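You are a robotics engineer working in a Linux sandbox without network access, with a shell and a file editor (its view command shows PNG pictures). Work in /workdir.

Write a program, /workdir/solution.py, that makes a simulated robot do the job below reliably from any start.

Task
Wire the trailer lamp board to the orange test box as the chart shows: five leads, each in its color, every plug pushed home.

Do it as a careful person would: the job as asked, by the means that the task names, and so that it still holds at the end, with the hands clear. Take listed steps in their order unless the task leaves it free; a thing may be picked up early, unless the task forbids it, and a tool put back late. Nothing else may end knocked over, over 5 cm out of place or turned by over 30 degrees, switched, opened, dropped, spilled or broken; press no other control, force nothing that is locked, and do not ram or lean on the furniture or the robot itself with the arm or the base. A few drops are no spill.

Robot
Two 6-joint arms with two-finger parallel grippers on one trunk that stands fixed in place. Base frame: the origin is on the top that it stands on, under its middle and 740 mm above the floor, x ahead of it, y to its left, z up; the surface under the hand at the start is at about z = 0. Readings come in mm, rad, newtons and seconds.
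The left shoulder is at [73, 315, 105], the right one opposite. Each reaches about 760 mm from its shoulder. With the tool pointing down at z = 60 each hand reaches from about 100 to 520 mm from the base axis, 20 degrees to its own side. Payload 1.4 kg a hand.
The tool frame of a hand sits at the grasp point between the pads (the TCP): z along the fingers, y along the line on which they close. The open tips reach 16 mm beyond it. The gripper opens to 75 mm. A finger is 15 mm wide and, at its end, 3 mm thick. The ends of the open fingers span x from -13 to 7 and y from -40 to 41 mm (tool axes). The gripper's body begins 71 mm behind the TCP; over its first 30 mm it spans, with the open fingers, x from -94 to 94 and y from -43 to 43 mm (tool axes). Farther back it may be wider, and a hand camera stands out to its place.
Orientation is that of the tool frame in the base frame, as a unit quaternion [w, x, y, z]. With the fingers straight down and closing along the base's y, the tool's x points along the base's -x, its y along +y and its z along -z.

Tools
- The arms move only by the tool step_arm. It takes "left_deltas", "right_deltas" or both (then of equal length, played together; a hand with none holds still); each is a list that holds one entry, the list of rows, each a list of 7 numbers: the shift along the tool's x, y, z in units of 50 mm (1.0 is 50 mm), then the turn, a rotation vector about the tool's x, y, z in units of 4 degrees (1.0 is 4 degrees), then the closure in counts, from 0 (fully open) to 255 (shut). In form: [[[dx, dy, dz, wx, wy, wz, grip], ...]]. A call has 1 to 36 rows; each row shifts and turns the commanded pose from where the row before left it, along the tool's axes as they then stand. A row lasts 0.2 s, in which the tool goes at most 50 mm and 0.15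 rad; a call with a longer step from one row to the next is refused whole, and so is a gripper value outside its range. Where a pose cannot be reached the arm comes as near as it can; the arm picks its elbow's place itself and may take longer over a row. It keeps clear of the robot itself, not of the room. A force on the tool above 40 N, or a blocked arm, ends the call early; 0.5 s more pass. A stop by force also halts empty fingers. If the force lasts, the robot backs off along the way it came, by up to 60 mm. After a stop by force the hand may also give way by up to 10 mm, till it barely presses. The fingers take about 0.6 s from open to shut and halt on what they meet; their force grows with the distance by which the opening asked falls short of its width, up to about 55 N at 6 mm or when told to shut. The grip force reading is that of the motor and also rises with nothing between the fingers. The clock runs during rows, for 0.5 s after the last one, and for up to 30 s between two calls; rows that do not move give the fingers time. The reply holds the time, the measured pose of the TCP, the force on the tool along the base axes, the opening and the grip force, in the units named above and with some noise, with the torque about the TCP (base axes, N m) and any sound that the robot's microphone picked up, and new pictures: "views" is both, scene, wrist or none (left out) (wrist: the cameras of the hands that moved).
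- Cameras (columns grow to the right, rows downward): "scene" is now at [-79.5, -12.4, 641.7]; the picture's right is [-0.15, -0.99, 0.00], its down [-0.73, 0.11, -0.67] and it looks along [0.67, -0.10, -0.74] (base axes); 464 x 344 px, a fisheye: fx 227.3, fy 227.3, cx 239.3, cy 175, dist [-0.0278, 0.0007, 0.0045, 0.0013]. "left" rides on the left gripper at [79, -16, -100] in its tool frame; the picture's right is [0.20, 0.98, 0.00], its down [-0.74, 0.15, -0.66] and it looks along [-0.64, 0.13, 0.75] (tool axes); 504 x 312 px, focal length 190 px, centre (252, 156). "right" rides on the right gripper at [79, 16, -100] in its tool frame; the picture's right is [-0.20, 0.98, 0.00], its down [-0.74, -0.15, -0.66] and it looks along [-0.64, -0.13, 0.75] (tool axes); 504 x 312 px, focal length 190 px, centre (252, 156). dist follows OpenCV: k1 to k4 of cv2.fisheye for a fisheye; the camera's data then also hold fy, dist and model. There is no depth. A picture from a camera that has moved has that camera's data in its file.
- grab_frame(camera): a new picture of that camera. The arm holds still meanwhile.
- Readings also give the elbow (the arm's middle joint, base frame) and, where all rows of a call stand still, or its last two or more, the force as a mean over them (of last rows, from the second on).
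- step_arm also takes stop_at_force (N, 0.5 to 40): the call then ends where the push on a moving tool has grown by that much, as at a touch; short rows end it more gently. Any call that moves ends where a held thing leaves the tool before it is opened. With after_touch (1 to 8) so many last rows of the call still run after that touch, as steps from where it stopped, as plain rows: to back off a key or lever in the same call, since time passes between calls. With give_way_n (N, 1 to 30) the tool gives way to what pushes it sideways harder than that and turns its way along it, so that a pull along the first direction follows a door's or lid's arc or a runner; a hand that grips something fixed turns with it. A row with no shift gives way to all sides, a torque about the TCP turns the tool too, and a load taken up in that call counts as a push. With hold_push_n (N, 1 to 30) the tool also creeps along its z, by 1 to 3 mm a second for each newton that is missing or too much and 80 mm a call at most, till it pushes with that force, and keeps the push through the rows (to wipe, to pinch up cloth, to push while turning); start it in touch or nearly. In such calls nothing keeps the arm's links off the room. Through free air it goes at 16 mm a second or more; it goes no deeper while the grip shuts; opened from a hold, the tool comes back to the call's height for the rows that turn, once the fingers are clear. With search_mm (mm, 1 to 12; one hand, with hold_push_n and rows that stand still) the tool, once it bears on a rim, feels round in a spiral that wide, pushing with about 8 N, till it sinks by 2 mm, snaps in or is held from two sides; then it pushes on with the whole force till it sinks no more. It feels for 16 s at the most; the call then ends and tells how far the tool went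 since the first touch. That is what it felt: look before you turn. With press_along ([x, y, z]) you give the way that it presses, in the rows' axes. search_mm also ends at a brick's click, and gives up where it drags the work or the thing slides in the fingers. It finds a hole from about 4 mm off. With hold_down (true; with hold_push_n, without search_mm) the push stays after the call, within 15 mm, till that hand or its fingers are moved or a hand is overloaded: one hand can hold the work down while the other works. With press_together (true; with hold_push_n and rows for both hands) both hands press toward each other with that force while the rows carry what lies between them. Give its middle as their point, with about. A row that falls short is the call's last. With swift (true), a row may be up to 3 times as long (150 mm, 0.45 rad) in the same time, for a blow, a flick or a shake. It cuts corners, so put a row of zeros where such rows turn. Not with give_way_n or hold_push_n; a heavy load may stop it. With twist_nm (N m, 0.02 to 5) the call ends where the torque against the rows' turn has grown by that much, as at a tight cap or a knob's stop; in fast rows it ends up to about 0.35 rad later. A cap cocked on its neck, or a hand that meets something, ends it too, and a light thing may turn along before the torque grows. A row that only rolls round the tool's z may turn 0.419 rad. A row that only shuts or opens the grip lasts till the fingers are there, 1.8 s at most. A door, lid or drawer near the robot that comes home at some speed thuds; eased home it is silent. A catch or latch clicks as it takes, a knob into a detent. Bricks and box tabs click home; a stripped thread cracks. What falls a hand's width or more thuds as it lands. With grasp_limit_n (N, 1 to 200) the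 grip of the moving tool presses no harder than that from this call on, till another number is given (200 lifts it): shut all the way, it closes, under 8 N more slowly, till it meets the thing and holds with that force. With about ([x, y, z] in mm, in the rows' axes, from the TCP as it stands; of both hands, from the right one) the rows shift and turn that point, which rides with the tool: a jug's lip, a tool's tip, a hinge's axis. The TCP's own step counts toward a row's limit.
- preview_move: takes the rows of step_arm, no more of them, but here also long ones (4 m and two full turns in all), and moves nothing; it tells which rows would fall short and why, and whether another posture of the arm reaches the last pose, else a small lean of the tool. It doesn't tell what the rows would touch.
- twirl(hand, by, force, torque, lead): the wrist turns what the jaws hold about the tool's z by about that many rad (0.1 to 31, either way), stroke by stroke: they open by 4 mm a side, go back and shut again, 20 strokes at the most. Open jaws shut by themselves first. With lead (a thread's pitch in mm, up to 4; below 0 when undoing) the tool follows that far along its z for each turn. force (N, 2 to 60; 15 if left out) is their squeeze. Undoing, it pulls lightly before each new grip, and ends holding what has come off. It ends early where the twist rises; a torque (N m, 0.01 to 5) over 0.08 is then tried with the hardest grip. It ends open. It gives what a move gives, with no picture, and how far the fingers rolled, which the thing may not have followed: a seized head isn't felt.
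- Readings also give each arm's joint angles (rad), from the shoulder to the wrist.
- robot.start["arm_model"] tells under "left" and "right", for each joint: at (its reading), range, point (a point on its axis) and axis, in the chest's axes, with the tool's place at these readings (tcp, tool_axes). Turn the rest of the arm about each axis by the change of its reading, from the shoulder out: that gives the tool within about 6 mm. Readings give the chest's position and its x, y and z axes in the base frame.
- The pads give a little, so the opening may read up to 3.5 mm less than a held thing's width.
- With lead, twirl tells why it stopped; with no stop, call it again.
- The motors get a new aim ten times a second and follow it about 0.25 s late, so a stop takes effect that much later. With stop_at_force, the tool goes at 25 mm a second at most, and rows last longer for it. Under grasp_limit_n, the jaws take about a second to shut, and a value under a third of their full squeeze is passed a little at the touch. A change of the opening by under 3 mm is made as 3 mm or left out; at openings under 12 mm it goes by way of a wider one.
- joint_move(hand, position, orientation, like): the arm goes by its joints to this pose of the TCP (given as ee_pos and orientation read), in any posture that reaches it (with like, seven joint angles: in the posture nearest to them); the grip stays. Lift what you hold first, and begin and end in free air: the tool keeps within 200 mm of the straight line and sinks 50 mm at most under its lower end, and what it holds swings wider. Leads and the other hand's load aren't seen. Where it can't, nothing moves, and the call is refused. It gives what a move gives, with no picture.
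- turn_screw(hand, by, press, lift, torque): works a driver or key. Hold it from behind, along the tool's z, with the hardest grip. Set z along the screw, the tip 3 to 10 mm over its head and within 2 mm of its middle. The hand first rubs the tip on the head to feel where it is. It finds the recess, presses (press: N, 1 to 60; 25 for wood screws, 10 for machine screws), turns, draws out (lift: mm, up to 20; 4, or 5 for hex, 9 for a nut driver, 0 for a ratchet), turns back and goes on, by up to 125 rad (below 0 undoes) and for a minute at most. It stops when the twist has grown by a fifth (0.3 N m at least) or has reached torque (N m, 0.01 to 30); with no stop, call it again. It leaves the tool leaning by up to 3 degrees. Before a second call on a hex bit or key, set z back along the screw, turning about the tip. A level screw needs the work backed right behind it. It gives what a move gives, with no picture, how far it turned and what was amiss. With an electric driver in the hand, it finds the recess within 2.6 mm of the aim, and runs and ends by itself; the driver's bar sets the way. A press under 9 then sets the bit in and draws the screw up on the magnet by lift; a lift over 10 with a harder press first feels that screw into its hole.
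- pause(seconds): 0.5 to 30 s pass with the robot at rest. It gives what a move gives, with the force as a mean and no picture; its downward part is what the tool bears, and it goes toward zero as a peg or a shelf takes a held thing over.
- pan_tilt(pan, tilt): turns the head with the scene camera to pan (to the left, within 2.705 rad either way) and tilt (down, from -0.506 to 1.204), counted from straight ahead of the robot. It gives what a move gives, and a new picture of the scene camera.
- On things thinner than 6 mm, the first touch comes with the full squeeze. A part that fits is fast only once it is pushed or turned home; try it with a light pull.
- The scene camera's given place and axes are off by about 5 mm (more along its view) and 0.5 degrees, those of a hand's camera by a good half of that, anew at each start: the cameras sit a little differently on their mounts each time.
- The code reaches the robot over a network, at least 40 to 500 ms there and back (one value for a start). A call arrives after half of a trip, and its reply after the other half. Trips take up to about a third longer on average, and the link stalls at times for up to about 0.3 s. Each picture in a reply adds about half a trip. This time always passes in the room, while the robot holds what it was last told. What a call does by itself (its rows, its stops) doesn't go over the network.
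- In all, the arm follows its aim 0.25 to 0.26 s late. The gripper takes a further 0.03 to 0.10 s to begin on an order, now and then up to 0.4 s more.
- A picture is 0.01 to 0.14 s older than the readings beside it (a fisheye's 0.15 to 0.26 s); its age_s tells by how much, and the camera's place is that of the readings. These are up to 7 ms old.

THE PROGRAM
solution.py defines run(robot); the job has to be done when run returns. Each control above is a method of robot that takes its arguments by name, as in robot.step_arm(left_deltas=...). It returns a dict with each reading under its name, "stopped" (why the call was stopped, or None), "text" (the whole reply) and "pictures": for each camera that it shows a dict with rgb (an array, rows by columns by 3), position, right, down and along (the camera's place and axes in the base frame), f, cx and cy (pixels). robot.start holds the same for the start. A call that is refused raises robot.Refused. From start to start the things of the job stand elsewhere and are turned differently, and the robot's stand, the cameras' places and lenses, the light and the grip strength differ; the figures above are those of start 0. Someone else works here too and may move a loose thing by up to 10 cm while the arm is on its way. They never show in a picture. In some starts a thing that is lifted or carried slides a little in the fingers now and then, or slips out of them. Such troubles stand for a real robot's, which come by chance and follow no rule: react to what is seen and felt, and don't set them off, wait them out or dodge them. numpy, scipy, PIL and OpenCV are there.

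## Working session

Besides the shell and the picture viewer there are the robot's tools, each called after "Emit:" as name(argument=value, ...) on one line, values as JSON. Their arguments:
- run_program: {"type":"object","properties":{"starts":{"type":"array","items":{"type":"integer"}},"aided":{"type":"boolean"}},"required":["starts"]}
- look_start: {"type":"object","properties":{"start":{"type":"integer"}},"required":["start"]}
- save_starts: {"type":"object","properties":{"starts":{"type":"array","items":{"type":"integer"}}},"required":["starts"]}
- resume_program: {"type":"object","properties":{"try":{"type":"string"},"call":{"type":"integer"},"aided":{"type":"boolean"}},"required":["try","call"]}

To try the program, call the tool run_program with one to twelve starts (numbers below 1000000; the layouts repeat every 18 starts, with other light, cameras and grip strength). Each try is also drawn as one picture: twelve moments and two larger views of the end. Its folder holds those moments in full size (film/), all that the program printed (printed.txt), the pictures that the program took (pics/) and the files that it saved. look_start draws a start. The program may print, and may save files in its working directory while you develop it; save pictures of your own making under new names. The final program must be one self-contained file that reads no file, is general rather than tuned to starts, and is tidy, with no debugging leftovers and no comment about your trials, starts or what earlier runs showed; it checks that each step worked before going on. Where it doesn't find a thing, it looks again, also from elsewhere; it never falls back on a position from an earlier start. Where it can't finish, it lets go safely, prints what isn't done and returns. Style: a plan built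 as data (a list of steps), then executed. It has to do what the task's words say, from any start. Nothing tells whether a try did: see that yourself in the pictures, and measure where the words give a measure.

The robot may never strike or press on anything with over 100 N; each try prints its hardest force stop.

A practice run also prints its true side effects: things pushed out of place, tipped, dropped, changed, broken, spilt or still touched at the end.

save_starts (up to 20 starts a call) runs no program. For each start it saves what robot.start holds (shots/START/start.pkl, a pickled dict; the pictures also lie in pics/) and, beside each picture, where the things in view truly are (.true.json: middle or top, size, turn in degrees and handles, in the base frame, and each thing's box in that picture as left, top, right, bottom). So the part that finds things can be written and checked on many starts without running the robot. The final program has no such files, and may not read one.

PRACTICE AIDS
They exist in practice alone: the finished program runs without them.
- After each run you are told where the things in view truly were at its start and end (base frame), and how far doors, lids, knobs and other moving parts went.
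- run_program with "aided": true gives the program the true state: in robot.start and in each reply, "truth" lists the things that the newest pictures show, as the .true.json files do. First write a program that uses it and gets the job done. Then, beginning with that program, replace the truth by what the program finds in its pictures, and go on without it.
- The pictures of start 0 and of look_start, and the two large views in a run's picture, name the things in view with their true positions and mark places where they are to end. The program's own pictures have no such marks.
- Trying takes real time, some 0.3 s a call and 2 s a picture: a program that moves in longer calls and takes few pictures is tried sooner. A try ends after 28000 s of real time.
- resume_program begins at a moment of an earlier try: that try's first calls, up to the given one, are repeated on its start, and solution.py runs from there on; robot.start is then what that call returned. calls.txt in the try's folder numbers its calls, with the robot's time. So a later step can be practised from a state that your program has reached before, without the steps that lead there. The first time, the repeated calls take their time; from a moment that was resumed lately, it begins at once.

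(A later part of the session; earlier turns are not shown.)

```bash
cd /workdir && ls && wc -l src/*.py && cat mk.sh && cat dev/g8.py dev/hdr.py
```

```text
__pycache__
dev
mk.sh
old
pics
runs
shots
solution.py
src
start0
truth.py
  140 src/a_kin.py
   88 src/b_pic.py
  140 src/c_plug.py
  156 src/d_hand.py
  338 src/e_bench.py
  200 src/f_grasp.py
  430 src/g_work.py
   73 src/h_run.py
 1565 total
#!/bin/sh
cd /workdir; cat src/*.py dev/hdr.py "$@" > solution.py; python -m py_compile solution.py
job = run
def run(robot):
    try: job(Spy(robot))
    except Exception: say(traceback.format_exc())
    finally: dump()

import pickle, os, time, traceback
np.set_printoptions(precision=1, suppress=True, linewidth=220)
OUT = open('out.txt', 'w') if 'runs' in os.getcwd() else None
def say(*a): print(f'[{len(LOG)}]', *a, file=OUT, flush=True)
LOG = []; STORE = {}; TRACE = []
class Spy:
    def __init__(s, robot): s.r = robot; s.start = robot.start; s.Refused = robot.Refused; STORE['start'] = robot.start; s.truth = {}
    def __getattr__(s, name):
        def call(**k):
            r = getattr(s.r, name)(**k)
            LOG.append(dict(r, call=name, args={a: b for a, b in k.items() if 'deltas' not in a}))
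            extra = [l for l in r['text'].split('\n') if l and not l.startswith(('left_', 'right_', 'chest', 'head pan', 'time_s', 'stops so far', 'heard: snap')) and 'joints allow' not in l]
            if name in ('step_arm', 'joint_move') and extra: say('   robot:', name, ' | '.join(extra)[:400])
            return r
        return call
def dump(bench=None):
    for k in list(STORE):
        if k == 'views': STORE[k] = [(s, p.__dict__, r) for s, p, r in STORE[k]]
    pickle.dump(dict(STORE, log=LOG), open('log.pkl', 'wb'))
def save(bench, name):
    pickle.dump(dict(n=len(LOG), hands=[{k: getattr(h, k) for k in ('offsets', 'foot', 'q', 'mount', 'aim', 'heading', 'bias', 'grip', 'hold', 'kind', 'table')} for h in bench.hands], places=[p.place for p in bench.panels], patterns=[p.pattern for p in bench.panels], last_seen=bench.last_seen, colour=bench.colour, plugged=[(bench.panels.index(p), i, c) for (p, i), c in bench.plugged.items()]), open(name + '.pkl', 'wb'))
def restore(bench, path):
    d = pickle.load(open(path, 'rb'))
    for h, s in zip(bench.hands, d['hands']): h.__dict__.update(s)
    for p, s in zip(bench.panels, d['places']): p.place = s
    for p, s in zip(bench.panels, d['patterns']): p.pattern = s
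    bench.last_seen = d.get('last_seen', {}); bench.colour = d.get('colour')
    bench.plugged = {(bench.panels[p], i): c for p, i, c in d.get('plugged', [])}
def note(tag, hand, sight, *plugs):
    p = sight.picture
    STORE.setdefault('notes', []).append(dict(n=len(LOG), tag=tag, side=hand.side, pic=p.__dict__, plugs=plugs, pose=hand.pose, truth=hand.reply.get('truth')))
def resumed(robot, run, name):
    d = f'/workdir/runs/{run}/'
    spy = Spy(robot); now = robot.start; first = pickle.load(open(d + 'log.pkl', 'rb'))['start']
    spy.start = STORE['start'] = first
    relax = Hand.relax; Hand.relax = lambda s: None
    bench = Bench(spy); Hand.relax = relax
    restore(bench, d + name + '.pkl')
    for h in bench.hands: h.note(now)
    return bench
def peek(bench, tag, hand):
    if not bench.robot.start.get('truth'): return
    r = bench.robot.grab_frame(camera='scene'); STORE.setdefault('peeks', []).append((len(LOG), tag, r['pictures']['scene']['rgb']))
    say('   peek', tag, hand.pose[:3, 3].round(), 'lean', np.degrees(np.arccos(-hand.pose[2, 2])).round(), [(list(map(int, t['centre'])), t['tilt']) for t in r.get('truth') or [] if t['name'] == bench.colour + ' bullet plug' or tag == 'pulled' and 'box' in t['name']])
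```

```bash
cd /workdir && cat src/a_kin.py src/d_hand.py
```

```text
from contextlib import suppress
from itertools import permutations, product

import cv2
import numpy as np
from scipy.optimize import least_squares, linear_sum_assignment
from scipy.spatial.transform import Rotation

rad, inv = np.radians, np.linalg.inv
UP = np.array([0.0, 0.0, 1.0])
RANDOM = np.random.default_rng(0)


class Trouble(Exception):
    """A step did not work out."""


# ---------------------------------------------------------------- geometry

def unit(v):
    v = np.asarray(v, float)
    return v / size(v)[..., None]


def pose(position=(0, 0, 0), turn=(0, 0, 0)):
    """A 4x4 pose, or a stack of them, from positions and rotation vectors."""
    position, turn = np.broadcast_arrays(np.asarray(position, float), np.asarray(turn, float))
    T = np.zeros(position.shape[:-1] + (4, 4))
    T[..., :3, :3] = Rotation.from_rotvec(turn.reshape(-1, 3).copy()).as_matrix().reshape(position.shape + (3,))
    T[..., :3, 3] = position
    T[..., 3, 3] = 1
    return T


def about(axis, angle):
    """A turn about the x (0), y (1) or z (2) axis."""
    return pose(turn=np.multiply.outer(angle, np.eye(3)[axis]))


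def frame(position, x, y, z):
    return pose(position, Rotation.from_matrix(np.stack([x, y, z], -1)).as_rotvec())


def turn_of(T):
    return Rotation.from_matrix(T[..., :3, :3]).as_rotvec()


def apply(T, points):
    """Points given in the frame T, in the frame that T is given in."""
    points = np.asarray(points, float)
    moved = np.atleast_2d(points) @ np.swapaxes(T[..., :3, :3], -1, -2) + T[..., None, :3, 3]
    return moved if points.ndim > 1 else moved[..., 0, :]


def size(v):
    return np.linalg.norm(v, axis=-1)


def short(value, need):
    return np.maximum(need - value, 0)


def raised(T, height):
    return pose([0, 0, height]) @ T


def backed(T, distance):
    return T @ pose([0, 0, -distance])


def box_distance(points, low, high):
    beyond = np.maximum(np.asarray(low) - points, points - np.asarray(high))
    return size(np.maximum(beyond, 0)) + np.minimum(beyond.max(-1), 0)


def maximise(score, guess, spread, rounds=10, count=300):
    """Cross-entropy search; score takes a stack of candidates."""
    best, mean, shape = np.array(guess, float), np.array(guess, float), np.diag(np.square(spread))
    for _ in range(rounds):
        tries = np.vstack([best, RANDOM.multivariate_normal(mean, shape, count)])
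        scores = score(tries)
        elite = tries[np.argsort(-scores)[:count // 10]]
        best, shape, mean = elite[0], 0.15 * shape + np.cov(elite.T), elite.mean(0)
    return best, scores.max()


class Chain:
    """Closed-form kinematics of one arm: a yaw, three pitches, a wrist yaw and a roll."""

    JOINTS = [0, 1, 3, 4, 5, 6]

    def __init__(self, start, side):
        model, chest = start["arm_model"][side], np.array(start["chest position"])
        self.at = np.array(model["at"])[self.JOINTS]
        self.limits = np.array(model["range"])[self.JOINTS]
        self.points = np.array(model["point"])[self.JOINTS] + chest
        self.axes = unit(np.array(model["axis"])[self.JOINTS])
        self.rest = frame(model["tcp"] + chest, *model["tool_axes"])
        self.base = self.points[0] * [1, 1, 0]
        wrist = self.points[5] + self.axes[5] * ((self.points[4] - self.points[5]) @ self.axes[5])
        self.wrist = apply(inv(self.rest), wrist)
        outward = np.cross(self.axes[1], UP)
        plane = (np.vstack([self.points[1:4], wrist]) - self.base) @ np.array([UP, outward]).T @ [1, 1j]
        self.shoulder, self.links = plane[0], np.abs(np.diff(plane))
        angles = self._angles(self.rest)[0]
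        self.sense = np.sign(np.diag(self._angles(self.forward(self.at + 0.01 * np.eye(6)))[0] - angles))
        self.zero = self.at - self.sense * angles

    def shifts(self, q):
        """How each link has moved from its place in the arm model."""
        T, links = np.eye(4), []
        for angle, point, axis in zip(np.moveaxis(q - self.at, -1, 0), self.points, self.axes):
            T = T @ pose(point, np.multiply.outer(angle, axis)) @ pose(-point)
            links.append(T)
        return links

    def forward(self, q):
        return self.shifts(q)[-1] @ self.rest

    def _angles(self, T):
        wrist = apply(T, self.wrist) - self.base
        heading = np.arctan2(wrist[..., 1], wrist[..., 0])
        local = about(2, -heading) @ T
        pitch = np.pi - np.arctan2(local[..., 0, 2], -local[..., 2, 2])
        local = about(1, np.pi - pitch) @ local
        swing = np.arcsin(np.clip(local[..., 1, 2], -1, 1))
        roll = np.arctan2(-local[..., 0, 1], -local[..., 0, 0])
        upper, fore, hand = self.links
        span = wrist[..., 2] + 1j * np.hypot(wrist[..., 0], wrist[..., 1]) - self.shoulder - hand * np.exp(1j * pitch)
        cosine = (np.abs(span) ** 2 - upper ** 2 - fore ** 2) / (2 * upper * fore)
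        elbow = np.arccos(np.clip(cosine, -1, 1))
        lift = np.angle(span / (upper + fore * np.exp(1j * elbow)))
        return np.stack([-heading, lift, elbow, pitch - lift - elbow, swing, roll], -1), np.abs(cosine) < 1

    def inverse(self, T, offsets):
        """Joint readings for a tool pose, and their least distance from a limit (below 0: out of reach)."""
        angles, reached = self._angles(T)
        q = self.zero + self.sense * angles - offsets
        room = np.minimum(q - self.limits[:, 0], self.limits[:, 1] - q).min(-1)
        return q, np.where(reached, np.minimum(room, angles[..., 2] - 0.2), -1.0)


# ---------------------------------------------------------------- hands

HAND_BALLS = np.array([[1, 0, 8, 10], [-6, 0, -10, 20], [-16, 0, -36, 29], [-8, 24, -76, 24], [-8, -24, -76, 24],
                       [-78, 24, -76, 24], [-78, -24, -76, 24], [-44, 0, -70, 42], [-80, 0, -104, 20],
                       [-44, 0, -125, 33], [-44, 0, -166, 36], [25, 0, -123, 12], [55, 0, -119, 16], [90, 0, -110, 30]])
BACKLASH = rad([0.12, 0.05, 0.02, 0.03, 0.07, 0.05])
STIFFNESS = np.array([45, 45, 50, 17, 12, 8]) * 1000
JOINT_SETS = np.array(list(product((0, 1), repeat=6)))


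class Hand:
    """One arm with its gripper and camera. Poses are true ones: corrected for the joints' offsets and the foot's place."""

    def __init__(self, robot, side):
        self.robot, self.side, self.chain = robot, side, Chain(robot.start, side)
        self.offsets, self.foot, self.grip = np.zeros(6), np.eye(4), 0
        self.heading, self.bias = np.zeros(6), np.zeros((2, 6))
        self.hold = self.kind = self.table = None
        self.snapped = False
        self.q = self.aim = np.array(robot.start[f"{side}_joint angles"])[Chain.JOINTS]
        self.note(robot.start)
        data = robot.start["pictures"][side]
        self.mount = inv(self.pose) @ frame(data["position"], data["right"], data["down"], data["along"])
        self.relax()

    def note(self, reply):
        self.reply = reply
        self.reading = np.array(reply[f"{self.side}_joint angles"])[Chain.JOINTS]
        self.q = np.clip(self.q, self.reading - BACKLASH, self.reading + BACKLASH)
        self.opening = reply[f"{self.side}_opening"]
        return reply

    def forward(self, q):
        return self.foot @ self.chain.forward(q + self.offsets)

    @property
    def pose(self):
        return self.forward(self.q)

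    def joints(self, T):
        return self.chain.inverse(inv(self.foot) @ T, self.offsets)

    def balls(self, q):
        """Centres and radii of balls that cover the hand and then the arm."""
        links, points = [self.foot @ link for link in self.chain.shifts(q + self.offsets)], self.chain.points
        share = np.linspace(0, 1, 5)[:, None]
        parts = [apply(links[5] @ self.chain.rest, HAND_BALLS[:, :3]), apply(links[3], points[4:5]),
                 apply(links[2], points[3] + share * (points[2] - points[3])),
                 apply(links[1], points[2] + share[1:] * (points[1] - points[2]))]
        return np.concatenate(parts, -2), np.r_[HAND_BALLS[:, 3], 38, [42] * 9]

    def friction(self, q):
        """How far each joint trails its aim, going up and going down."""
        reach = size((apply(self.chain.forward(q), self.chain.wrist) - self.chain.base)[:2])
        return self.bias + [[1], [-1]] * (BACKLASH + rad([0.33, max(0.3, reach / 320 - 0.2), 0.82, 0.9, 0.65, 0.52]))

    def send(self, rows, **options):
        """Plays rows of shift (mm) and turn (rad); gives the reason if they were cut short."""
        rows = [[*(row[:3] / 50), *(row[3:] / rad(4)), self.grip] for row in np.asarray(rows, float)]
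        for first in range(0, len(rows), 36):
            part = np.array(rows[first:first + 36]).tolist()
            reply = self.note(self.robot.step_arm(**{f"{self.side}_deltas": [part]}, **options))
            self.snapped |= "heard: snap" in reply["text"]
            if reply["stopped"] or "out of reach" in reply["text"]:
                self.relax()
                return reply["stopped"] or "out of reach"
        return None

    def relax(self):
        """Sets the arm's aim to where it is."""
        self.aim, self.heading = self.reading, np.zeros(6)
        T = self.chain.forward(self.aim)
        with suppress(self.robot.Refused):
            self.note(self.robot.joint_move(hand=self.side, position=T[:3, 3].tolist(), like=self.reply[f"{self.side}_joint angles"],
                                            orientation=np.roll(Rotation.from_matrix(T[:3, :3]).as_quat(), 1).tolist()))

    def follow(self, path, pace=25, free=True, load=0):
        """Goes through joint angles, leading each joint by its friction; in free air it learns that friction."""
        aims, last = [self.aim], self.q
        for q in path:
            moving = np.abs(q - last) > rad(0.03)
            self.heading = np.where(moving, np.sign(q - last), self.heading)
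            up, down = self.friction(q)
            aim = q + load + (up + down) / 2 + np.where(moving, 0.5, 0.3) * self.heading * (up - down)
            aim = np.clip(aim, *(self.chain.limits + [0.01, -0.01]).T)
            ends = self.chain.forward(np.linspace(aims[-1], aim, 9))
            change = inv(ends[:-1]) @ ends[1:]
            count = 8 * max(size(change[:, :3, 3]).max(), 300 * size(turn_of(change)).max()) / pace
            aims += list(np.linspace(aims[-1], aim, int(count) + 2)[1:])
            last = q
        poses = self.chain.forward(np.array(aims + aims[-1:] * (3 if len(aims) > 5 else 1)))
        change = inv(poses[:-1]) @ poses[1:]
        self.aim = aims[-1]
        if len(path) > 1:
            self.q = path[-2]
        stopped = self.send(np.c_[change[:, :3, 3], turn_of(change)])
        if stopped:
            raise Trouble(f"the {self.side} arm was stopped: {stopped}")
        LOG[-1].update(aim=self.aim, goal=last, side=self.side, q=self.q, pace=pace, free=free)  #dev
        if free and pace > 12:
            self.bias = 0.5 * self.bias
        elif free:
            used = moving & (self.heading == [[1], [-1]])
            self.bias = np.clip(self.bias + 0.7 * used * (last - self.q), -rad(1), rad(1))

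    def press(self, T, force, point=(0, 0, 15), pace=4):
        """Goes to a pose in which a point of the hand bears down with about this force, leading the soft joints to suit."""
        levers = (apply(self.forward(self.q + 1e-3 * np.eye(6)), point) - apply(self.pose, point))[:, 2] / 1e-3
        self.line(T, pace, free=False, load=-force * levers / STIFFNESS)

    def line(self, T, pace=12, free=True, load=0):
        """Goes straight to a pose."""
        start = self.pose
        shift, turn = T[:3, 3] - start[:3, 3], turn_of(inv(start) @ T)
        share = np.linspace(0, 1, int(max(size(shift) / 12, size(turn) / 0.1)) + 2)[1:, None]
        path, room = self.joints(pose(share * shift) @ start @ pose(turn=share * turn))
        if room.min() < 0:
            raise Trouble(f"the {self.side} hand can't reach its goal")
        self.follow(path, pace, free, load)

    def settle(self, T, point=(0, 0, 12), within=1.2):
        """Brings a point of the hand to its place at the pose T, by those joints that do it most exactly."""
        def miss(q):
            now = self.forward(q)
            return np.concatenate([apply(T, point) - apply(now, point), 25 * turn_of(T @ inv(now))], -1)

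        for _ in range(6):
            error = miss(self.q)
            TRACE.append(size(error))  #dev
            if size(error) < within:
                break
            levers = (error - miss(self.q + 1e-3 * np.eye(6))).T / 1e-3
            used = levers * JOINT_SETS[:, None, :]
            across = np.swapaxes(used, 1, 2)
            steps = np.linalg.solve(across @ used + 200 * np.eye(6), across @ error[:, None])[..., 0]
            left = size(steps @ levers.T - error) ** 2 + (used ** 2).sum((1, 2)) * rad(0.12) ** 2
            if left.argmin() == 0:
                break
            self.follow([self.q + steps[left.argmin()]], pace=12)
        say('   settle', np.array(TRACE), ''); TRACE.clear()  #dev
        if size(miss(self.q)) > 9:
            raise Trouble(f"something holds the {self.side} hand back")

    def open_to(self, width):
        self.grip = round(255 * (1 - width / 75))
        self.send(np.zeros((2, 6)))

    def look(self):
        self.send(np.zeros((1, 6)), views="wrist")
        pictures = self.reply.get("pictures") or self.robot.grab_frame(camera=self.side)["pictures"]
        return Picture(pictures[self.side], self.pose @ self.mount, self.q)

    def sight(self, colour):
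        return PlugSight(self.look(), colour, self.table)
```

```bash
cd /workdir && cat src/e_bench.py
```

```text
# ---------------------------------------------------------------- the bench

CHART = {"white": "GROUND", "brown": "TAIL", "yellow": "LEFT", "green": "RIGHT", "blue": "BACKUP"}

# The sockets' labels, with their places along the row (mm to the left).
BOX_SOCKETS = {"GROUND": 100, "TAIL": 50, "LEFT": 0, "RIGHT": -50, "BACKUP": -100}
BOARD_SOCKETS = {"LEFT": 150, "BACKUP": 70, "GROUND": 0, "TAIL": -70, "RIGHT": -150}


class Panel:
    """A row of five sockets. Its frame lies under the middle one, x away from the labels, y along the row."""

    def __init__(self, name, orange, height, labels, solids):
        self.name, self.orange, self.height, self.solids = name, orange, height, solids
        self.labels, self.row = list(labels), np.array([[0, y, height] for y in labels.values()], float)
        self.place = self.pattern = None

    def frame(self, place=None):
        x, y, turn = self.place if place is None else place
        return pose([x, y, 0], [0, 0, turn])

    def sockets(self, place=None):
        return apply(self.frame(place), self.row)

    def rings(self, picture, reach):
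        """The empty sockets of this panel that a picture shows within some reach of their expected places."""
        sockets = self.sockets()
        rings = find_rings(picture, self.height, sockets.min(0) - reach - 12, sockets.max(0) + reach + 12)
        if not len(rings):
            return rings
        around = picture.project(rings[:, None] + [[0, 14, 0], [0, -14, 0], [14, 0, 0]])
        redness = np.median(sample(picture.rgb[..., 0] * 1.0 - picture.rgb[..., 2], around), 1)
        return rings[(redness > 70) == self.orange]

    def whole_row(self, picture):
        """Pixels of all five sockets by their number, known by their spacing; empty if one is missing."""
        rings, length = self.rings(picture, 90), self.row[0, 1] - self.row[-1, 1]
        for first, last in permutations(rings, 2):
            if abs(size(first - last) / length - 1) < 0.15 and first[1] > last[1]:
                gaps = size((first + last) / 2 + (self.row[:, 1:2] * (first - last) / length)[:, None] - rings)
                if gaps.min(1).max() < 0.04 * length:
                    return dict(enumerate(picture.project(rings[gaps.argmin(1)])))
        return {}

    def seen(self, picture, reach=16):
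        """Pixels of the sockets that are seen near their expected places, by their number."""
        rings = self.rings(picture, reach)
        gaps = size(rings[:, None] - self.sockets())
        return {gap.argmin(): pixel for gap, pixel in zip(gaps, picture.project(rings)) if gap.min() < reach}

    def marks(self, picture, margin=0, turn=0.0):
        """The light and dark marks on the panel's top and a margin round it, as from above, and where the picture shows them."""
        low, high = np.array(self.solids[0])
        grid = level_grid(self.height, low - margin, np.minimum(high, [30, 999, 999]) + margin, 1.5)
        pixels = picture.project(grid, inv(self.frame(self.place + [0, 0, turn])) @ picture.camera)
        grey = sample(picture.rgb.mean(2), pixels)
        return np.clip((grey - cv2.GaussianBlur(grey, (0, 0), 3)) / 25, -1, 1), picture.holds(pixels)

    def learn(self, pictures):
        """Keeps the pattern of the labels and, as they are all alike, more faintly of the rings."""
        marks, shown = zip(*[self.marks(picture) for picture in pictures])
        self.pattern = np.ma.median(np.ma.array(marks, mask=~np.array(shown)), 0).filled(0).astype(np.float32)
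        self.pattern[-27:] *= 0.5

    def moved(self, picture, reach=120):
        """Whether the panel's pattern shows clearly elsewhere; if so, that becomes its place."""
        turns = rad(np.arange(-21, 22, 1.5))
        scores = np.array([cv2.matchTemplate(np.multiply(*self.marks(picture, reach, turn)), self.pattern, cv2.TM_CCORR)
                           for turn in turns]) / np.sum(self.pattern ** 2)
        shifts = level_grid(0, (-reach, -reach), (reach + 1, reach + 1), 1.5)
        staying = scores[np.abs(turns) < rad(4)][:, size(shifts) < 12].max()
        turn, row, column = np.unravel_index(scores.argmax(), scores.shape)
        self.stats = staying, scores[:, size(shifts) > 20].max()  #dev
        if scores.max() < max(0.33, 1.4 * staying):
            return False
        self.place = self.place + [0, 0, turns[turn]]
        self.place[:2] = apply(self.frame(), shifts[row, column])[:2]
        return True


class Bench:
    """What is known of the two hands and the things between them."""

    def __init__(self, robot):
        self.robot = robot
        self.left, self.right = self.hands = Hand(robot, "left"), Hand(robot, "right")
        self.box = Panel("test box", True, 48.5, BOX_SOCKETS, [([-52, -130, 0], [29, 130, 48])])
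        self.board = Panel("lamp board", False, 39.0, BOARD_SOCKETS,
                           [([-39, -210, 0], [77, 210, 39]), ([35, -210, 0], [77, 210, 92]), ([135, -250, 0], [290, 250, 275])])
        self.panels = self.box, self.board
        self.plugged, self.last_seen, self.colour = {}, {}, None

    @property
    def state(self):
        """How the left and the right hand hold the lead at hand and how many of its ends are set; None till the panels are known."""
        return None if self.box.pattern is None else (self.left.kind, self.right.kind, len(self.own_sockets()))

    def other(self, hand):
        return self.right if hand is self.left else self.left

    def seats(self, colour):
        return [(panel, panel.labels.index(CHART[colour])) for panel in self.panels]

    def own_sockets(self):
        """Panel and number of the sockets in which the lead at hand is set."""
        return [seat for seat, colour in self.plugged.items() if colour == self.colour]

    def slack(self, hand, T):
        """How much cord is to spare with a hand at some poses, where the lead's other end is held or set."""
        other = self.other(hand)
        anchors = [panel.sockets()[index] + 70 * UP for panel, index in self.own_sockets()]
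        anchors += [apply(other.pose @ other.hold, TAIL)] if other.kind else []
        if not (anchors and hand.kind):
            return np.full(T.shape[:-2], CORD)
        return CORD - size(apply(T @ hand.hold, TAIL) - anchors[0])

    def free_space(self, points):
        return np.minimum(points[..., 2], self.off_panels(points))

    def off_panels(self, points):
        """Distance of points from the head's post, the panels, the chart and the plugs set so far."""
        gaps = [size(points[..., :2] - [-80, 0]) - 100]
        for panel in self.panels:
            if panel.place is not None:
                local = apply(inv(panel.frame()), points)
                gaps += [box_distance(local, low, high) for low, high in panel.solids]
                gaps += [box_distance(local - panel.row[index], [-7, -7, 0], [7, 7, 45])
                         for owner, index in self.plugged if owner is panel]
        return np.min(gaps, 0)

    def over_cords(self, hand, q):
        """Distance of the arm from the space in which the cords of plugs that are set may stand."""
        centres, radii = hand.balls(q)
        gaps = [box_distance(centres - panel.sockets()[index], [-60, -60, -200], [60, 60, 75]) for panel, index in self.plugged]
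        return (np.min(gaps + [centres[..., 2]], 0) - radii).min(-1)

    def clearance(self, hand, q, first=0):
        """Distance of the arm from the things on the bench, leaving out its first balls, and of the hand from its arm."""
        centres, radii = hand.balls(q)
        count = len(HAND_BALLS)
        own = size(centres[..., :count, None, :] - centres[..., None, -4:, :]) - radii[:count, None] - 66
        foot = box_distance(centres[..., :count, :] - hand.chain.base, [-50, -50, 0], [50, 50, 130]) - radii[:count] - 22
        return np.min([(self.free_space(centres) - radii)[..., first:].min(-1), own.min((-1, -2)), foot.min(-1)], 0)

    def apart(self, hand, q, other_q=None, first=0):
        """Distance between the arms, leaving out the first balls of each against those of the other."""
        other = self.other(hand)
        (centres, radii), (others, _) = hand.balls(q), other.balls(other.q if other_q is None else other_q)
        radii[len(HAND_BALLS):] += 18
        gaps = size(centres[..., :, None, :] - others[..., None, :, :]) - radii[:, None] - radii
        gaps[..., :first, :first] = np.inf
        return gaps.min((-1, -2))

    def travel(self, hand, goal, margin=30, pace=30):
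        """Goes to joint angles, straight or by the shortest detour that keeps clear."""
        def shortfall(routes):
            share = np.linspace(0, 1, 12)[:, None]
            q = (routes[:, :-1, None] * (1 - share) + routes[:, 1:, None] * share).reshape(len(routes), -1, 6)
            T = hand.forward(q)
            tips = T[..., :3, 3]
            gone = np.cumsum(size(np.diff(tips, axis=1, prepend=tips[:, :1])), 1)
            lack = 0
            for room in (self.clearance(hand, q), self.apart(hand, q), self.over_cords(hand, q), self.slack(hand, T)):
                need = np.minimum(room[:, :1] + 0.3 * gone, room[:, -1:] + 0.3 * (gone[:, -1:] - gone))
                lack = lack + np.maximum(np.minimum(need, margin) - room - 2, 0).max(1)
            return 100 * lack + gone[:, -1] + 60 * size(np.diff(q, axis=1)).sum(1), lack

        def routes(vias):
            vias = np.clip(vias.reshape(-1, 2, 6), *(hand.chain.limits + [0.08, -0.08]).T)
            return np.concatenate([np.tile(hand.q, (len(vias), 1, 1)), vias, np.tile(goal, (len(vias), 1, 1))], 1)

        vias = np.linspace(hand.q, goal, 4)[1:3].ravel()
        if shortfall(routes(vias))[1][0] > 0:
            vias, _ = maximise(lambda tries: -shortfall(routes(tries))[0], vias, [0.25] * 12, rounds=7, count=150)
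        if shortfall(routes(vias))[1][0] > margin / 2:
            raise Trouble(f"the {hand.side} arm finds no free way")
        hand.follow(routes(vias)[0, 1:], pace)

    def ease_off(self, hand):
        """A small move toward the most room."""
        q = hand.q + RANDOM.normal(0, 0.04, (300, 6))
        hand.follow([q[np.minimum(self.clearance(hand, q), self.apart(hand, q)).argmax()]])

    def inspect(self, picture):
        """Follows a panel that has been moved and forgets plugs that have come out; tells whether all is as it was."""
        changes = [panel.name for panel in self.panels if panel.moved(picture)]
        for panel in self.panels:
            changes += [self.plugged.pop((panel, index)) for index in panel.seen(picture, 8) if (panel, index) in self.plugged]
        if changes: say('CHANGES', changes, [p.place * [1, 1, 57.3] for p in self.panels])  #dev
        return not changes

    def park(self, hand):
        side = np.sign(hand.chain.base[1])
        rest = hand.joints(leaning(hand.chain.base + [170, side * 150, 190], side * rad(42), rad(25)))[0]
        if size(rest - hand.q) > 0.1:
            self.travel(hand, rest, pace=40)


def leaning(position, heading, lean, roll=0.0):
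    """Fingers down, but leaning toward a heading; with no roll the camera is on the low side."""
    return pose(position) @ about(2, heading) @ about(1, np.pi - lean) @ about(2, roll)


def in_clear_view(hand, T, points):
    """Whether the camera of a hand at the pose T has these points in its picture and beyond its own fingers."""
    x, y, z = np.moveaxis(apply(inv(T @ hand.mount), points), -1, 0)
    return (np.abs(x) < 1.15 * z) & (y > -0.68 * z) & (y < 0.45 * np.abs(x) - 0.32 * z) & (y < 0.5 * z)


# ---------------------------------------------------------------- finding the panels and the arms' errors

def head_view(bench, pan=0.0, tilt=1.0):
    """The head camera's picture, and the point on a level plane that each pixel shows."""
    bench.robot.pan_tilt(pan=pan, tilt=tilt)
    bench.robot.pause(seconds=0.5)
    data = bench.robot.grab_frame(camera="scene")["pictures"]["scene"]
    camera = frame(data["position"], data["right"], data["down"], data["along"])
    lens = np.array([[data["f"], 0, data["cx"]], [0, data.get("fy", data["f"]), data["cy"]], [0, 0, 1]])

    def project(points):
        local = apply(inv(camera), points.reshape(-1, 3))
        pixels = cv2.fisheye.distortPoints((local[:, :2] / np.maximum(local[:, 2:], 1))[None], lens, np.array(data["dist"]))
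        return pixels.reshape(points.shape[:-1] + (2,))

    return data["rgb"], project


def spot_box(bench):
    """Rough place of the orange box, from the head camera."""
    for pan in (0.2, -0.3, 0.7):
        rgb, project = head_view(bench, pan)
        grid = level_grid(bench.box.height, (40, -400), (560, 650), 2)
        hue, saturation, value = cv2.split(cv2.cvtColor(sample(rgb, project(grid)), cv2.COLOR_RGB2HSV))
        orange = ((hue > 12) & (hue < 44) & (saturation > 0.67) & (value > 90)).astype(np.uint8)
        outlines, _ = cv2.findContours(cv2.morphologyEx(orange, cv2.MORPH_CLOSE, np.ones((5, 5))), cv2.RETR_EXTERNAL, cv2.CHAIN_APPROX_NONE)
        for outline in outlines:
            corners = cv2.boxPoints(cv2.minAreaRect(outline))[:, ::-1] * 2 + grid[0, 0, :2]
            short, long = sorted(np.diff(corners[:3], axis=0), key=size)
            if 230 < size(long) < 300 and 65 < size(short) < 130:
                turn = np.arctan(-long[0] / long[1])
                return np.r_[corners.mean(0) + (size(short) / 2 - 29) * np.array([np.cos(turn), np.sin(turn)]), turn]
    raise Trouble("the orange test box is not in sight")


def survey_poses(bench, hand, count):
    """Well spread joint angles from which a hand's camera sees both rows of sockets."""
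    sockets = np.vstack([panel.sockets() for panel in bench.panels])
    position = sockets.mean(0) * [1, 1, 0] + RANDOM.uniform([-200, -300, 120], [80, 300, 220], (30000, 3))
    outward = np.arctan2(*(position - hand.chain.base).T[1::-1])
    heading, lean, roll = RANDOM.uniform([-0.9, 0.1, -1.9], [0.9, 1.1, 1.9], (30000, 3)).T
    T = leaning(position, outward + heading, lean, roll)
    q, room = hand.joints(T)
    sight = (T @ hand.mount)[:, None, :3, 3] - sockets
    seen = in_clear_view(hand, T, sockets) & (sight[..., 2] / size(sight) ** 2 > 1 / 480)
    worth = seen.sum(1) + 3 * seen.reshape(-1, 2, 5).all(2).sum(1)
    good = np.flatnonzero((room > 0.15) & (worth > 3))
    good = good[(bench.clearance(hand, q[good]) > 45) & (bench.apart(hand, q[good]) > 60)]
    chosen = [good[np.argmax(worth[good] - size(sight[good]).max(1) / 1000)]]
    while len(chosen) < count:
        novelty = size((q[good, None] - q[chosen]) * [2, 1.5, 1.5, 1, 1, 0.6]).min(1)
        chosen.append(good[np.argmax(novelty * worth[good])])
    route = [chosen.pop(0)]
    while chosen:
        route.append(chosen.pop(np.argmin(size(q[chosen] - q[route[-1]]))))
    return q[route]


def adjust(bench, views):
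    """Fits both arms' errors and the panels' places to the rings seen; each view has a little play of its own."""
    spread = np.r_[0.012, 0.012, 0.012, 0.06, 0.06, 0.06, 12, 6, 3, 0.012, 0.012, 0.004, 0.004, 0.004]
    mounts = [hand.mount for hand in bench.hands]

    def misses(x):
        arms, places, plays = x[:28].reshape(2, 14), x[28:34].reshape(2, 3), x[34:].reshape(-1, 6)
        bench.box.place, bench.board.place = places
        sockets = {panel: panel.sockets() for panel in bench.panels}
        result = [(arms / spread).ravel(), plays.ravel() / 0.0015]
        for hand, mount, arm in zip(bench.hands, mounts, arms):
            hand.offsets = arm[:6]
            hand.foot = pose(hand.chain.base + arm[6:9], [*arm[9:11], 0]) @ pose(-hand.chain.base)
            hand.mount = pose([7, 0, 16], arm[11:]) @ pose([-7, 0, -16]) @ mount
            own = [n for n, view in enumerate(views) if view[0] is hand]
            for n, camera in zip(own, hand.forward([views[n][1].q for n in own] + plays[own]) @ hand.mount):
                _, picture, rows = views[n]
                picture.camera = camera
                result += [(picture.project(sockets[panel][list(row)]) - list(row.values())).ravel() / 0.12
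                           for panel, row in rows.items() if row]
        return np.concatenate(result)

    x = np.r_[np.zeros(28), bench.box.place, bench.board.place, np.zeros(6 * len(views))]
    for loss in ("linear", "soft_l1"):
        x = least_squares(misses, x, x_scale="jac", loss=loss, f_scale=2, max_nfev=6).x
    say(np.round(x[:28].reshape(2, 14) * np.r_[[57.3] * 6, 1, 1, 1, [57.3] * 5], 1).tolist(), 'play', np.degrees(x[34:].std()).round(2))  #dev
    return np.abs(misses(x))


def table_colour(bench, pictures):
    """The chroma of the bare table round the box."""
    points = apply(bench.box.frame(), level_grid(0, (-200, -400), (100, 400), 10).reshape(-1, 3))
    points = points[(points[:, 0] < bench.box.place[0] - 80) | (np.abs(points[:, 1] - bench.box.place[1]) > 250)]
    colours = np.vstack([sample(p.rgb, p.project(points)[None])[0, p.holds(p.project(points))] for p in pictures])
    return np.median(chroma(colours[colours.max(1) > 90]), 0)


def calibrate(bench):
    """Finds the panels, and by their sockets the errors of both arms and their cameras."""
    bench.box.place = bench.board.place = None
    for hand in bench.hands:
        hand.offsets, hand.foot = np.zeros(6), np.eye(4)
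        hand.follow(reaching(hand, hand.pose[:3, 3] * [1, 1, 0] + 190 * UP)[0], pace=30)
        bench.park(hand)
    bench.box.place = spot_box(bench)
    bench.board.place = bench.box.place + np.r_[115 * bench.box.frame()[:2, 0], 0]
    views = []
    for hand in bench.hands:
        pictures = []
        for q in survey_poses(bench, hand, 10):
            with suppress(Trouble):
                bench.travel(hand, q, margin=50, pace=40)
            pictures.append(hand.look())
            views.append((hand, pictures[-1], {panel: panel.whole_row(pictures[-1]) for panel in bench.panels}))
        hand.mount = place_by_fingers(pictures, hand.mount, hand.opening)
        bench.park(hand)
    first = adjust(bench, views)
    views = [(hand, picture, {panel: panel.seen(picture) for panel in bench.panels}) for hand, picture, _ in views]
    misses = adjust(bench, views)
    counts = [sum(len(rows[panel]) for owner, _, rows in views if owner is hand) for hand in bench.hands for panel in bench.panels]
    say('fit', first.mean().round(2), counts)  #dev
    if max(first.mean(), misses.mean()) > 1 or min(counts) < 5:
        raise Trouble("the pictures of the sockets don't agree")
    for panel in bench.panels:
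        panel.learn([picture for _, picture, _ in views])
    for hand in bench.hands:
        hand.table = table_colour(bench, [picture for owner, picture, _ in views if owner is hand])
    say('rings', [sum(map(len, rows.values())) for h, p, rows in views], 'miss', misses.mean().round(2), misses.max().round(1), 'box', bench.box.place * [1, 1, 57.3], 'board', bench.board.place * [1, 1, 57.3], 'table', [(h.table * 100).round() for h in bench.hands])  #dev
    STORE['views'] = [(h.side, p, {k.name: r for k, r in rows.items()}) for h, p, rows in views]  #dev
```

```bash
cd /workdir && cat src/f_grasp.py
```

```text
# ---------------------------------------------------------------- ways to hold a plug
# A hold is the plug's pose in the tool frame; its angle is that of the pin, from the fingers' way toward the camera.

HOIST = 520.0


def finger_span(z):
    """Where a finger begins and ends along the tool's x."""
    return np.interp(z, [-38, 15.3], [-50, -5.7]), np.interp(z, [-68, -5.7, 15.3], [12, 7.3, 6.1])


def finger_rim():
    z = np.linspace(-30, 15.3, 90)
    back, front = finger_span(z)
    x = np.r_[back, np.linspace(back[-1], front[-1], 24), front]
    return np.c_[x, 0 * x, np.r_[z, [15.3] * 24, z]]


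def hand_shape(opening):
    """Centres and radii of balls that follow the fingers closely, and then the rest of the hand."""
    z = 14.5 - np.cumsum([0, 3, 3.5, 4, 4.5, 5, 6, 7, 8, 9, 10, 11])
    radius = np.interp(z, [-68, -40, -20, 0, 16], [9, 7.5, 4.5, 2.5, 1.5])
    back, front = finger_span(z)
    balls = [np.c_[x, side * (opening / 2 + radius), z, radius]
             for side in (1, -1) for x in np.linspace(back + radius, front - radius, 5)]
    balls = np.vstack(balls + [HAND_BALLS[3:]])
    return balls[:, :3], balls[:, 3]


def hold_across(angle, by_pin, depth=6.0):
    """A hold across the pin or the sleeve, the fingertips reaching so deep past the axis, and the length that is held."""
    turn, way = about(1, angle), -np.sign(np.sin(angle))
    across, _, along = apply(inv(turn), finger_rim()).T
    axis = (way * across).max() - depth
    crossing = along[np.abs(way * across - axis) < 0.6]
    if by_pin:
        front = along[np.abs(way * across - axis) < RADIUS].min() - 2.5
        return turn @ pose([way * axis, 0, front]), front + PIN - crossing.min()
    return turn @ pose([way * axis, 0, crossing.max() + 11]), min(np.ptp(crossing), SLEEVE - 11)


def hold_behind(angle):
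    return pose([-1, 0, 8]) @ about(1, angle) @ pose([0, 0, 15])


def angle_of(hold):
    return np.arctan2(hold[0, 2], hold[2, 2])


def plan_pick(bench, hand, plug, by_pin):
    """The cost and hand pose of the best way to take a lying plug."""
    level = pose(plug[:3, 3]) @ about(2, np.arctan2(plug[1, 2], plug[0, 2])) @ about(1, np.pi / 2)
    tilt, ways = rad(np.arange(-24, 25, 4)), []
    balls, radii = hand_shape(24)
    for angle in rad(np.r_[55:135:5, -55:-135:-5]):
        hold, length = hold_across(angle, by_pin)
        T = level @ about(2, tilt + np.pi * (angle > 0)) @ inv(hold)
        (q, room), (_, room_above) = hand.joints(T), hand.joints(raised(T, 45))
        fingers = (bench.off_panels(apply(raised(T, 4), balls)) - radii).min(1)
        cost = (100 * short(np.minimum(room, room_above), 0.1) + short(bench.clearance(hand, q, 3), 8) + 3 * short(fingers, 3)
                + 2 * short(length, 10) + (tilt / rad(8)) ** 2 + (np.cos(angle) / 0.5) ** 2)
        if bench.other(hand).kind:
            cost += 0.5 * short(bench.apart(hand, q), 25) + 6 * (angle > 0)
        ways.append((cost.min(), T[cost.argmin()]))
    return min(ways, key=lambda way: way[0])


def clutter(bench, eyes, points):
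    """How far the lines of sight through some points are from ending on bare table."""
    rays = unit(points - eyes)
    lengths = (points[:, 2:] - [0, 45, 90]) / np.maximum(-rays[:, 2:], 0.2)
    behind = points[:, None] + lengths[..., None] * rays[:, None]
    bases = np.min([size(behind[..., :2] - hand.chain.base[:2]) for hand in bench.hands], 0)
    return 20 * short(-rays[:, 2], 0.7) + 0.05 * short(np.minimum(bench.off_panels(behind), bases - 70).min(1), 45)


def plan_meeting(bench, hold, place):
    """The right hand's pose and the left hand's roll round the plug, for passing it on near a place."""
    giver, taker = bench.right, bench.left
    rolls = rad(np.arange(0, 361, 10))
    (own, own_radii), (other, other_radii) = hand_shape(14), hand_shape(34)
    margin = np.where(own_radii > 10, 8, 0)[:, None] + np.where(other_radii > 10, 8, 0)
    links = giver.hold @ about(2, rolls) @ inv(hold)
    gaps = np.min([(size(own[:, None] - apply(backed(links, distance), other)[:, None]) - own_radii[:, None] - other_radii - margin).min((1, 2))
                   for distance in (0, 15, 40)], 0)
    sleeve = apply(giver.hold, [0, 0, -18])
    rays = unit(sleeve - (backed(links, 14) @ taker.mount)[:, :3, 3])
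    in_sight = (size(np.cross(own - sleeve, rays[:, None])) - own_radii).min(1)
    roll_costs = 2 * short(gaps, 7) + 0.15 * short(in_sight, 12)

    def poses(x):
        return leaning(x[:, :3], *x[:, 3:6].T)

    def worth(x):
        given = poses(x)
        plug = given @ giver.hold
        taken = plug @ about(2, x[:, 6]) @ inv(hold)
        (q, room), (taker_q, taker_room) = giver.joints(given), taker.joints(taken)
        room = np.min([room, taker_room, giver.joints(backed(given, 45))[1], taker.joints(backed(taken, 55))[1]], 0)
        cost = (100 * short(room, 0.2) + np.interp(x[:, 6] % (2 * np.pi), rolls, roll_costs)
                + (size((plug[:, :3, 3] - place) / [70, 70, 40])) ** 2 + 2 * taken[:, 2, 1] ** 2 + 20 * short(-given[:, 2, 2], 0.45)
                + clutter(bench, (taken @ taker.mount)[:, :3, 3], plug[:, :3, 3]) + 0.3 * size((q - giver.q)[:, 3:]) ** 2
                + np.interp(bench.slack(giver, given), [-200, 80, 130, CORD], [60, 0, 0, 10]))
        best = np.argsort(cost)[:400]
        q, taker_q, total = q[best], taker_q[best], np.full(len(x), 1e4)
        total[best] = (cost[best] + short(bench.apart(taker, taker_q, q, first=len(HAND_BALLS)), 25)
                       + 0.3 * sum(short(bench.clearance(hand, angles), 50) + short(bench.over_cords(hand, angles), 20)
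                                   for hand, angles in ((giver, q), (taker, taker_q))))
        return -total

    outward = np.arctan2(*(place - giver.chain.base)[1::-1])
    x = np.r_[place, outward, 0, 0, 0] + RANDOM.uniform([-90, -60, -30, -2.2, 0, -3.2, 0], [60, 60, 30, 2.2, 1.4, 3.2, 6.3], (30000, 7))
    ways = [maximise(worth, guess, [25, 25, 15, 0.15, 0.15, 0.15, 0.15], rounds=6) for guess in x[np.argsort(-worth(x))[:4]]]
    best, score = max(ways, key=lambda way: way[1])
    given = poses(best[None])[0]; plug = given @ giver.hold; taken = plug @ about(2, best[6]) @ inv(hold)  #dev
    say('   meet', round(np.degrees(angle_of(giver.hold))), 'cost', np.round([-w[1] for w in ways], 1), plug[:3, 3].round(), 'roll', np.degrees(best[6]).round(), 'pin', plug[:3, 2], 'giver', given[:3, 2], 'taker', taken[:3, 2])  #dev
    return poses(best[None])[0], best[6]


def reaching(hand, points):
    """Joint angles that bring a hand to some points, and their room: the fingers as near to straight down as can be,
    and rolled so that the cord of a plug held from the back falls clear of them."""
    points = np.atleast_2d(points)
    outward = np.arctan2(*(points - hand.chain.base).T[1::-1])
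    q, room = hand.joints(leaning(points[:, None], outward[:, None], rad(np.arange(0, 100, 5)), rad(-70) * (hand.kind == "back")))
    room = np.minimum(room, q[..., 2] - 0.45)
    chosen = np.arange(len(points)), np.minimum(room, 0.15).argmax(1)
    return q[chosen], room[chosen]


def aloft(hand, place):
    """Joint angles with which a lead hangs free of the bench, as near over a place as the arm reaches."""
    outward = (place - hand.chain.base) * [1, 1, 0]
    return reaching(hand, hand.chain.base + unit(outward) * np.clip(size(outward), 300, 480) + HOIST * UP)[0][0]


def bare(bench, points):
    """Distance of points on the table from the panels, the arms' feet and the other leads that lie about."""
    others = [place + [60, 0, 0] for colour, place in bench.last_seen.items()
              if colour != bench.colour and colour not in bench.plugged.values()]
    gaps = [size((points - hand.chain.base)[..., :2]) - 80 for hand in bench.hands] + [size(points - other) - 70 for other in others]
    return np.min(gaps + [bench.off_panels(points), points[..., 0] + 40], 0)


def plan_laying(bench, hand):
    """Where a hanging plug is let down for the right hand to take, and joint angles that slope down past that spot."""
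    x, y, heading, height = RANDOM.uniform([20, -450, -np.pi, 100], [480, 150, np.pi, 200], (6000, 4)).T
    spot, way = np.c_[x, y, 0 * x], about(2, heading)[:, :3, 0]
    start, end = spot - 20 * way + 410 * UP, spot + 250 * way + height[:, None] * UP
    (high, high_room), (low, low_room) = reaching(hand, start), reaching(hand, end)
    strip = bare(bench, spot[:, None] + np.array([-70, 0, 40])[:, None] * way[:, None])
    cost = (100 * short(np.minimum(high_room, low_room), 0.12) + 0.15 * short(strip, 110).max(1) + 0.04 * height
            + ((size(spot - bench.right.chain.base) - 330) / 50) ** 2 + (size(end - bench.box.frame()[:3, 3]) / 250) ** 2
            + 0.2 * (short(bench.clearance(hand, low), 35) + short(bench.clearance(hand, high), 50) + short(bench.over_cords(hand, low), 20))
            + RANDOM.random(len(x)))
    if hand is bench.left:
        cost += 0.1 * short(bench.apart(hand, low, reaching(bench.right, spot + 50 * UP)[0]), 100)
    best = cost.argmin()
    say('   laying', cost.min().round(1), spot[best, :2].round(), np.degrees(heading[best]).round(), end[best].round(), strip[best].min().round())  #dev
    return spot[best], reaching(hand, np.linspace(start[best], end[best], 8))[0]


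def plan_waiting(bench, poses):
    """Joint angles at which the right hand holds its end of the lead while the left hand goes through some poses."""
    hand, tails = bench.right, apply(poses @ bench.left.hold, TAIL)
    x = RANDOM.uniform([-280, -280, 60, -0.5, 0, -2], [100, 100, 170, 0.5, 0.6, 2], (8000, 6))
    position = tails[-1] * [1, 1, 0] + x[:, :3]
    T = leaning(position, np.arctan2(*(position - hand.chain.base).T[1::-1]) + x[:, 3], x[:, 4], x[:, 5])
    q, room = hand.joints(T)
    cords = tails - apply(T @ hand.hold, TAIL)[:, None]
    cost = (100 * short(room, 0.15) + 0.3 * short(CORD - size(cords).max(1), 90) + size(q - hand.q) ** 2
            + 4 * (unit(cords[:, -1]) * (T @ hand.hold)[:, :3, 2]).sum(1))
    best = np.argsort(cost)[:1500]
    q = q[best]
    cost = cost[best] + 0.3 * (short(bench.clearance(hand, q), 40) + short(bench.over_cords(hand, q), 20)
                               + sum(short(bench.apart(hand, q, other), 55) for other in bench.left.joints(poses)[0]))
    say('   waiting', cost.min().round(1), position[best[cost.argmin()]].round(), size(cords[best[cost.argmin()]]).round())  #dev
    return q[cost.argmin()]


def upright(position, turn=0.0):
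    """A plug with its pin down."""
    return pose(position) @ about(2, turn) @ about(1, np.pi)


def plan_insertion(bench, hand, hold, socket):
    """The turn about the vertical with which a held plug is best set in a socket, and how high above it can be reached."""
    turns, heights = rad(np.arange(-180, 180, 5)), np.arange(0, 101, 20)
    T = upright(socket, turns) @ inv(hold)
    q, room = hand.joints(np.array([raised(T, height) for height in heights]))
    room = np.minimum.accumulate(room)
    sight_lines = socket + np.linspace(0.2, 0.8, 7)[:, None, None] * ((raised(T, PIN) @ hand.mount)[:, :3, 3] - socket)
    outward = np.arctan2(*(socket - hand.chain.base)[1::-1])
    cost = (100 * short(room[3], 0.2) + 10 * short(room[-1], 0.1) + 0.5 * short(bench.clearance(hand, q[0], 2), 25)
            + short(bench.off_panels(sight_lines).min(0), 9) - 2 * np.cos(turns - outward))
    best = cost.argmin()
    say('   insertion cost', cost.min().round(1), 'turn', np.degrees(turns[best]).round(), 'outward', np.degrees(outward).round(), heights[max(np.sum(room[:, best] > 0.05) - 1, 0)])  #dev
    return turns[best], heights[max(np.sum(room[:, best] > 0.05) - 1, 0)]
```

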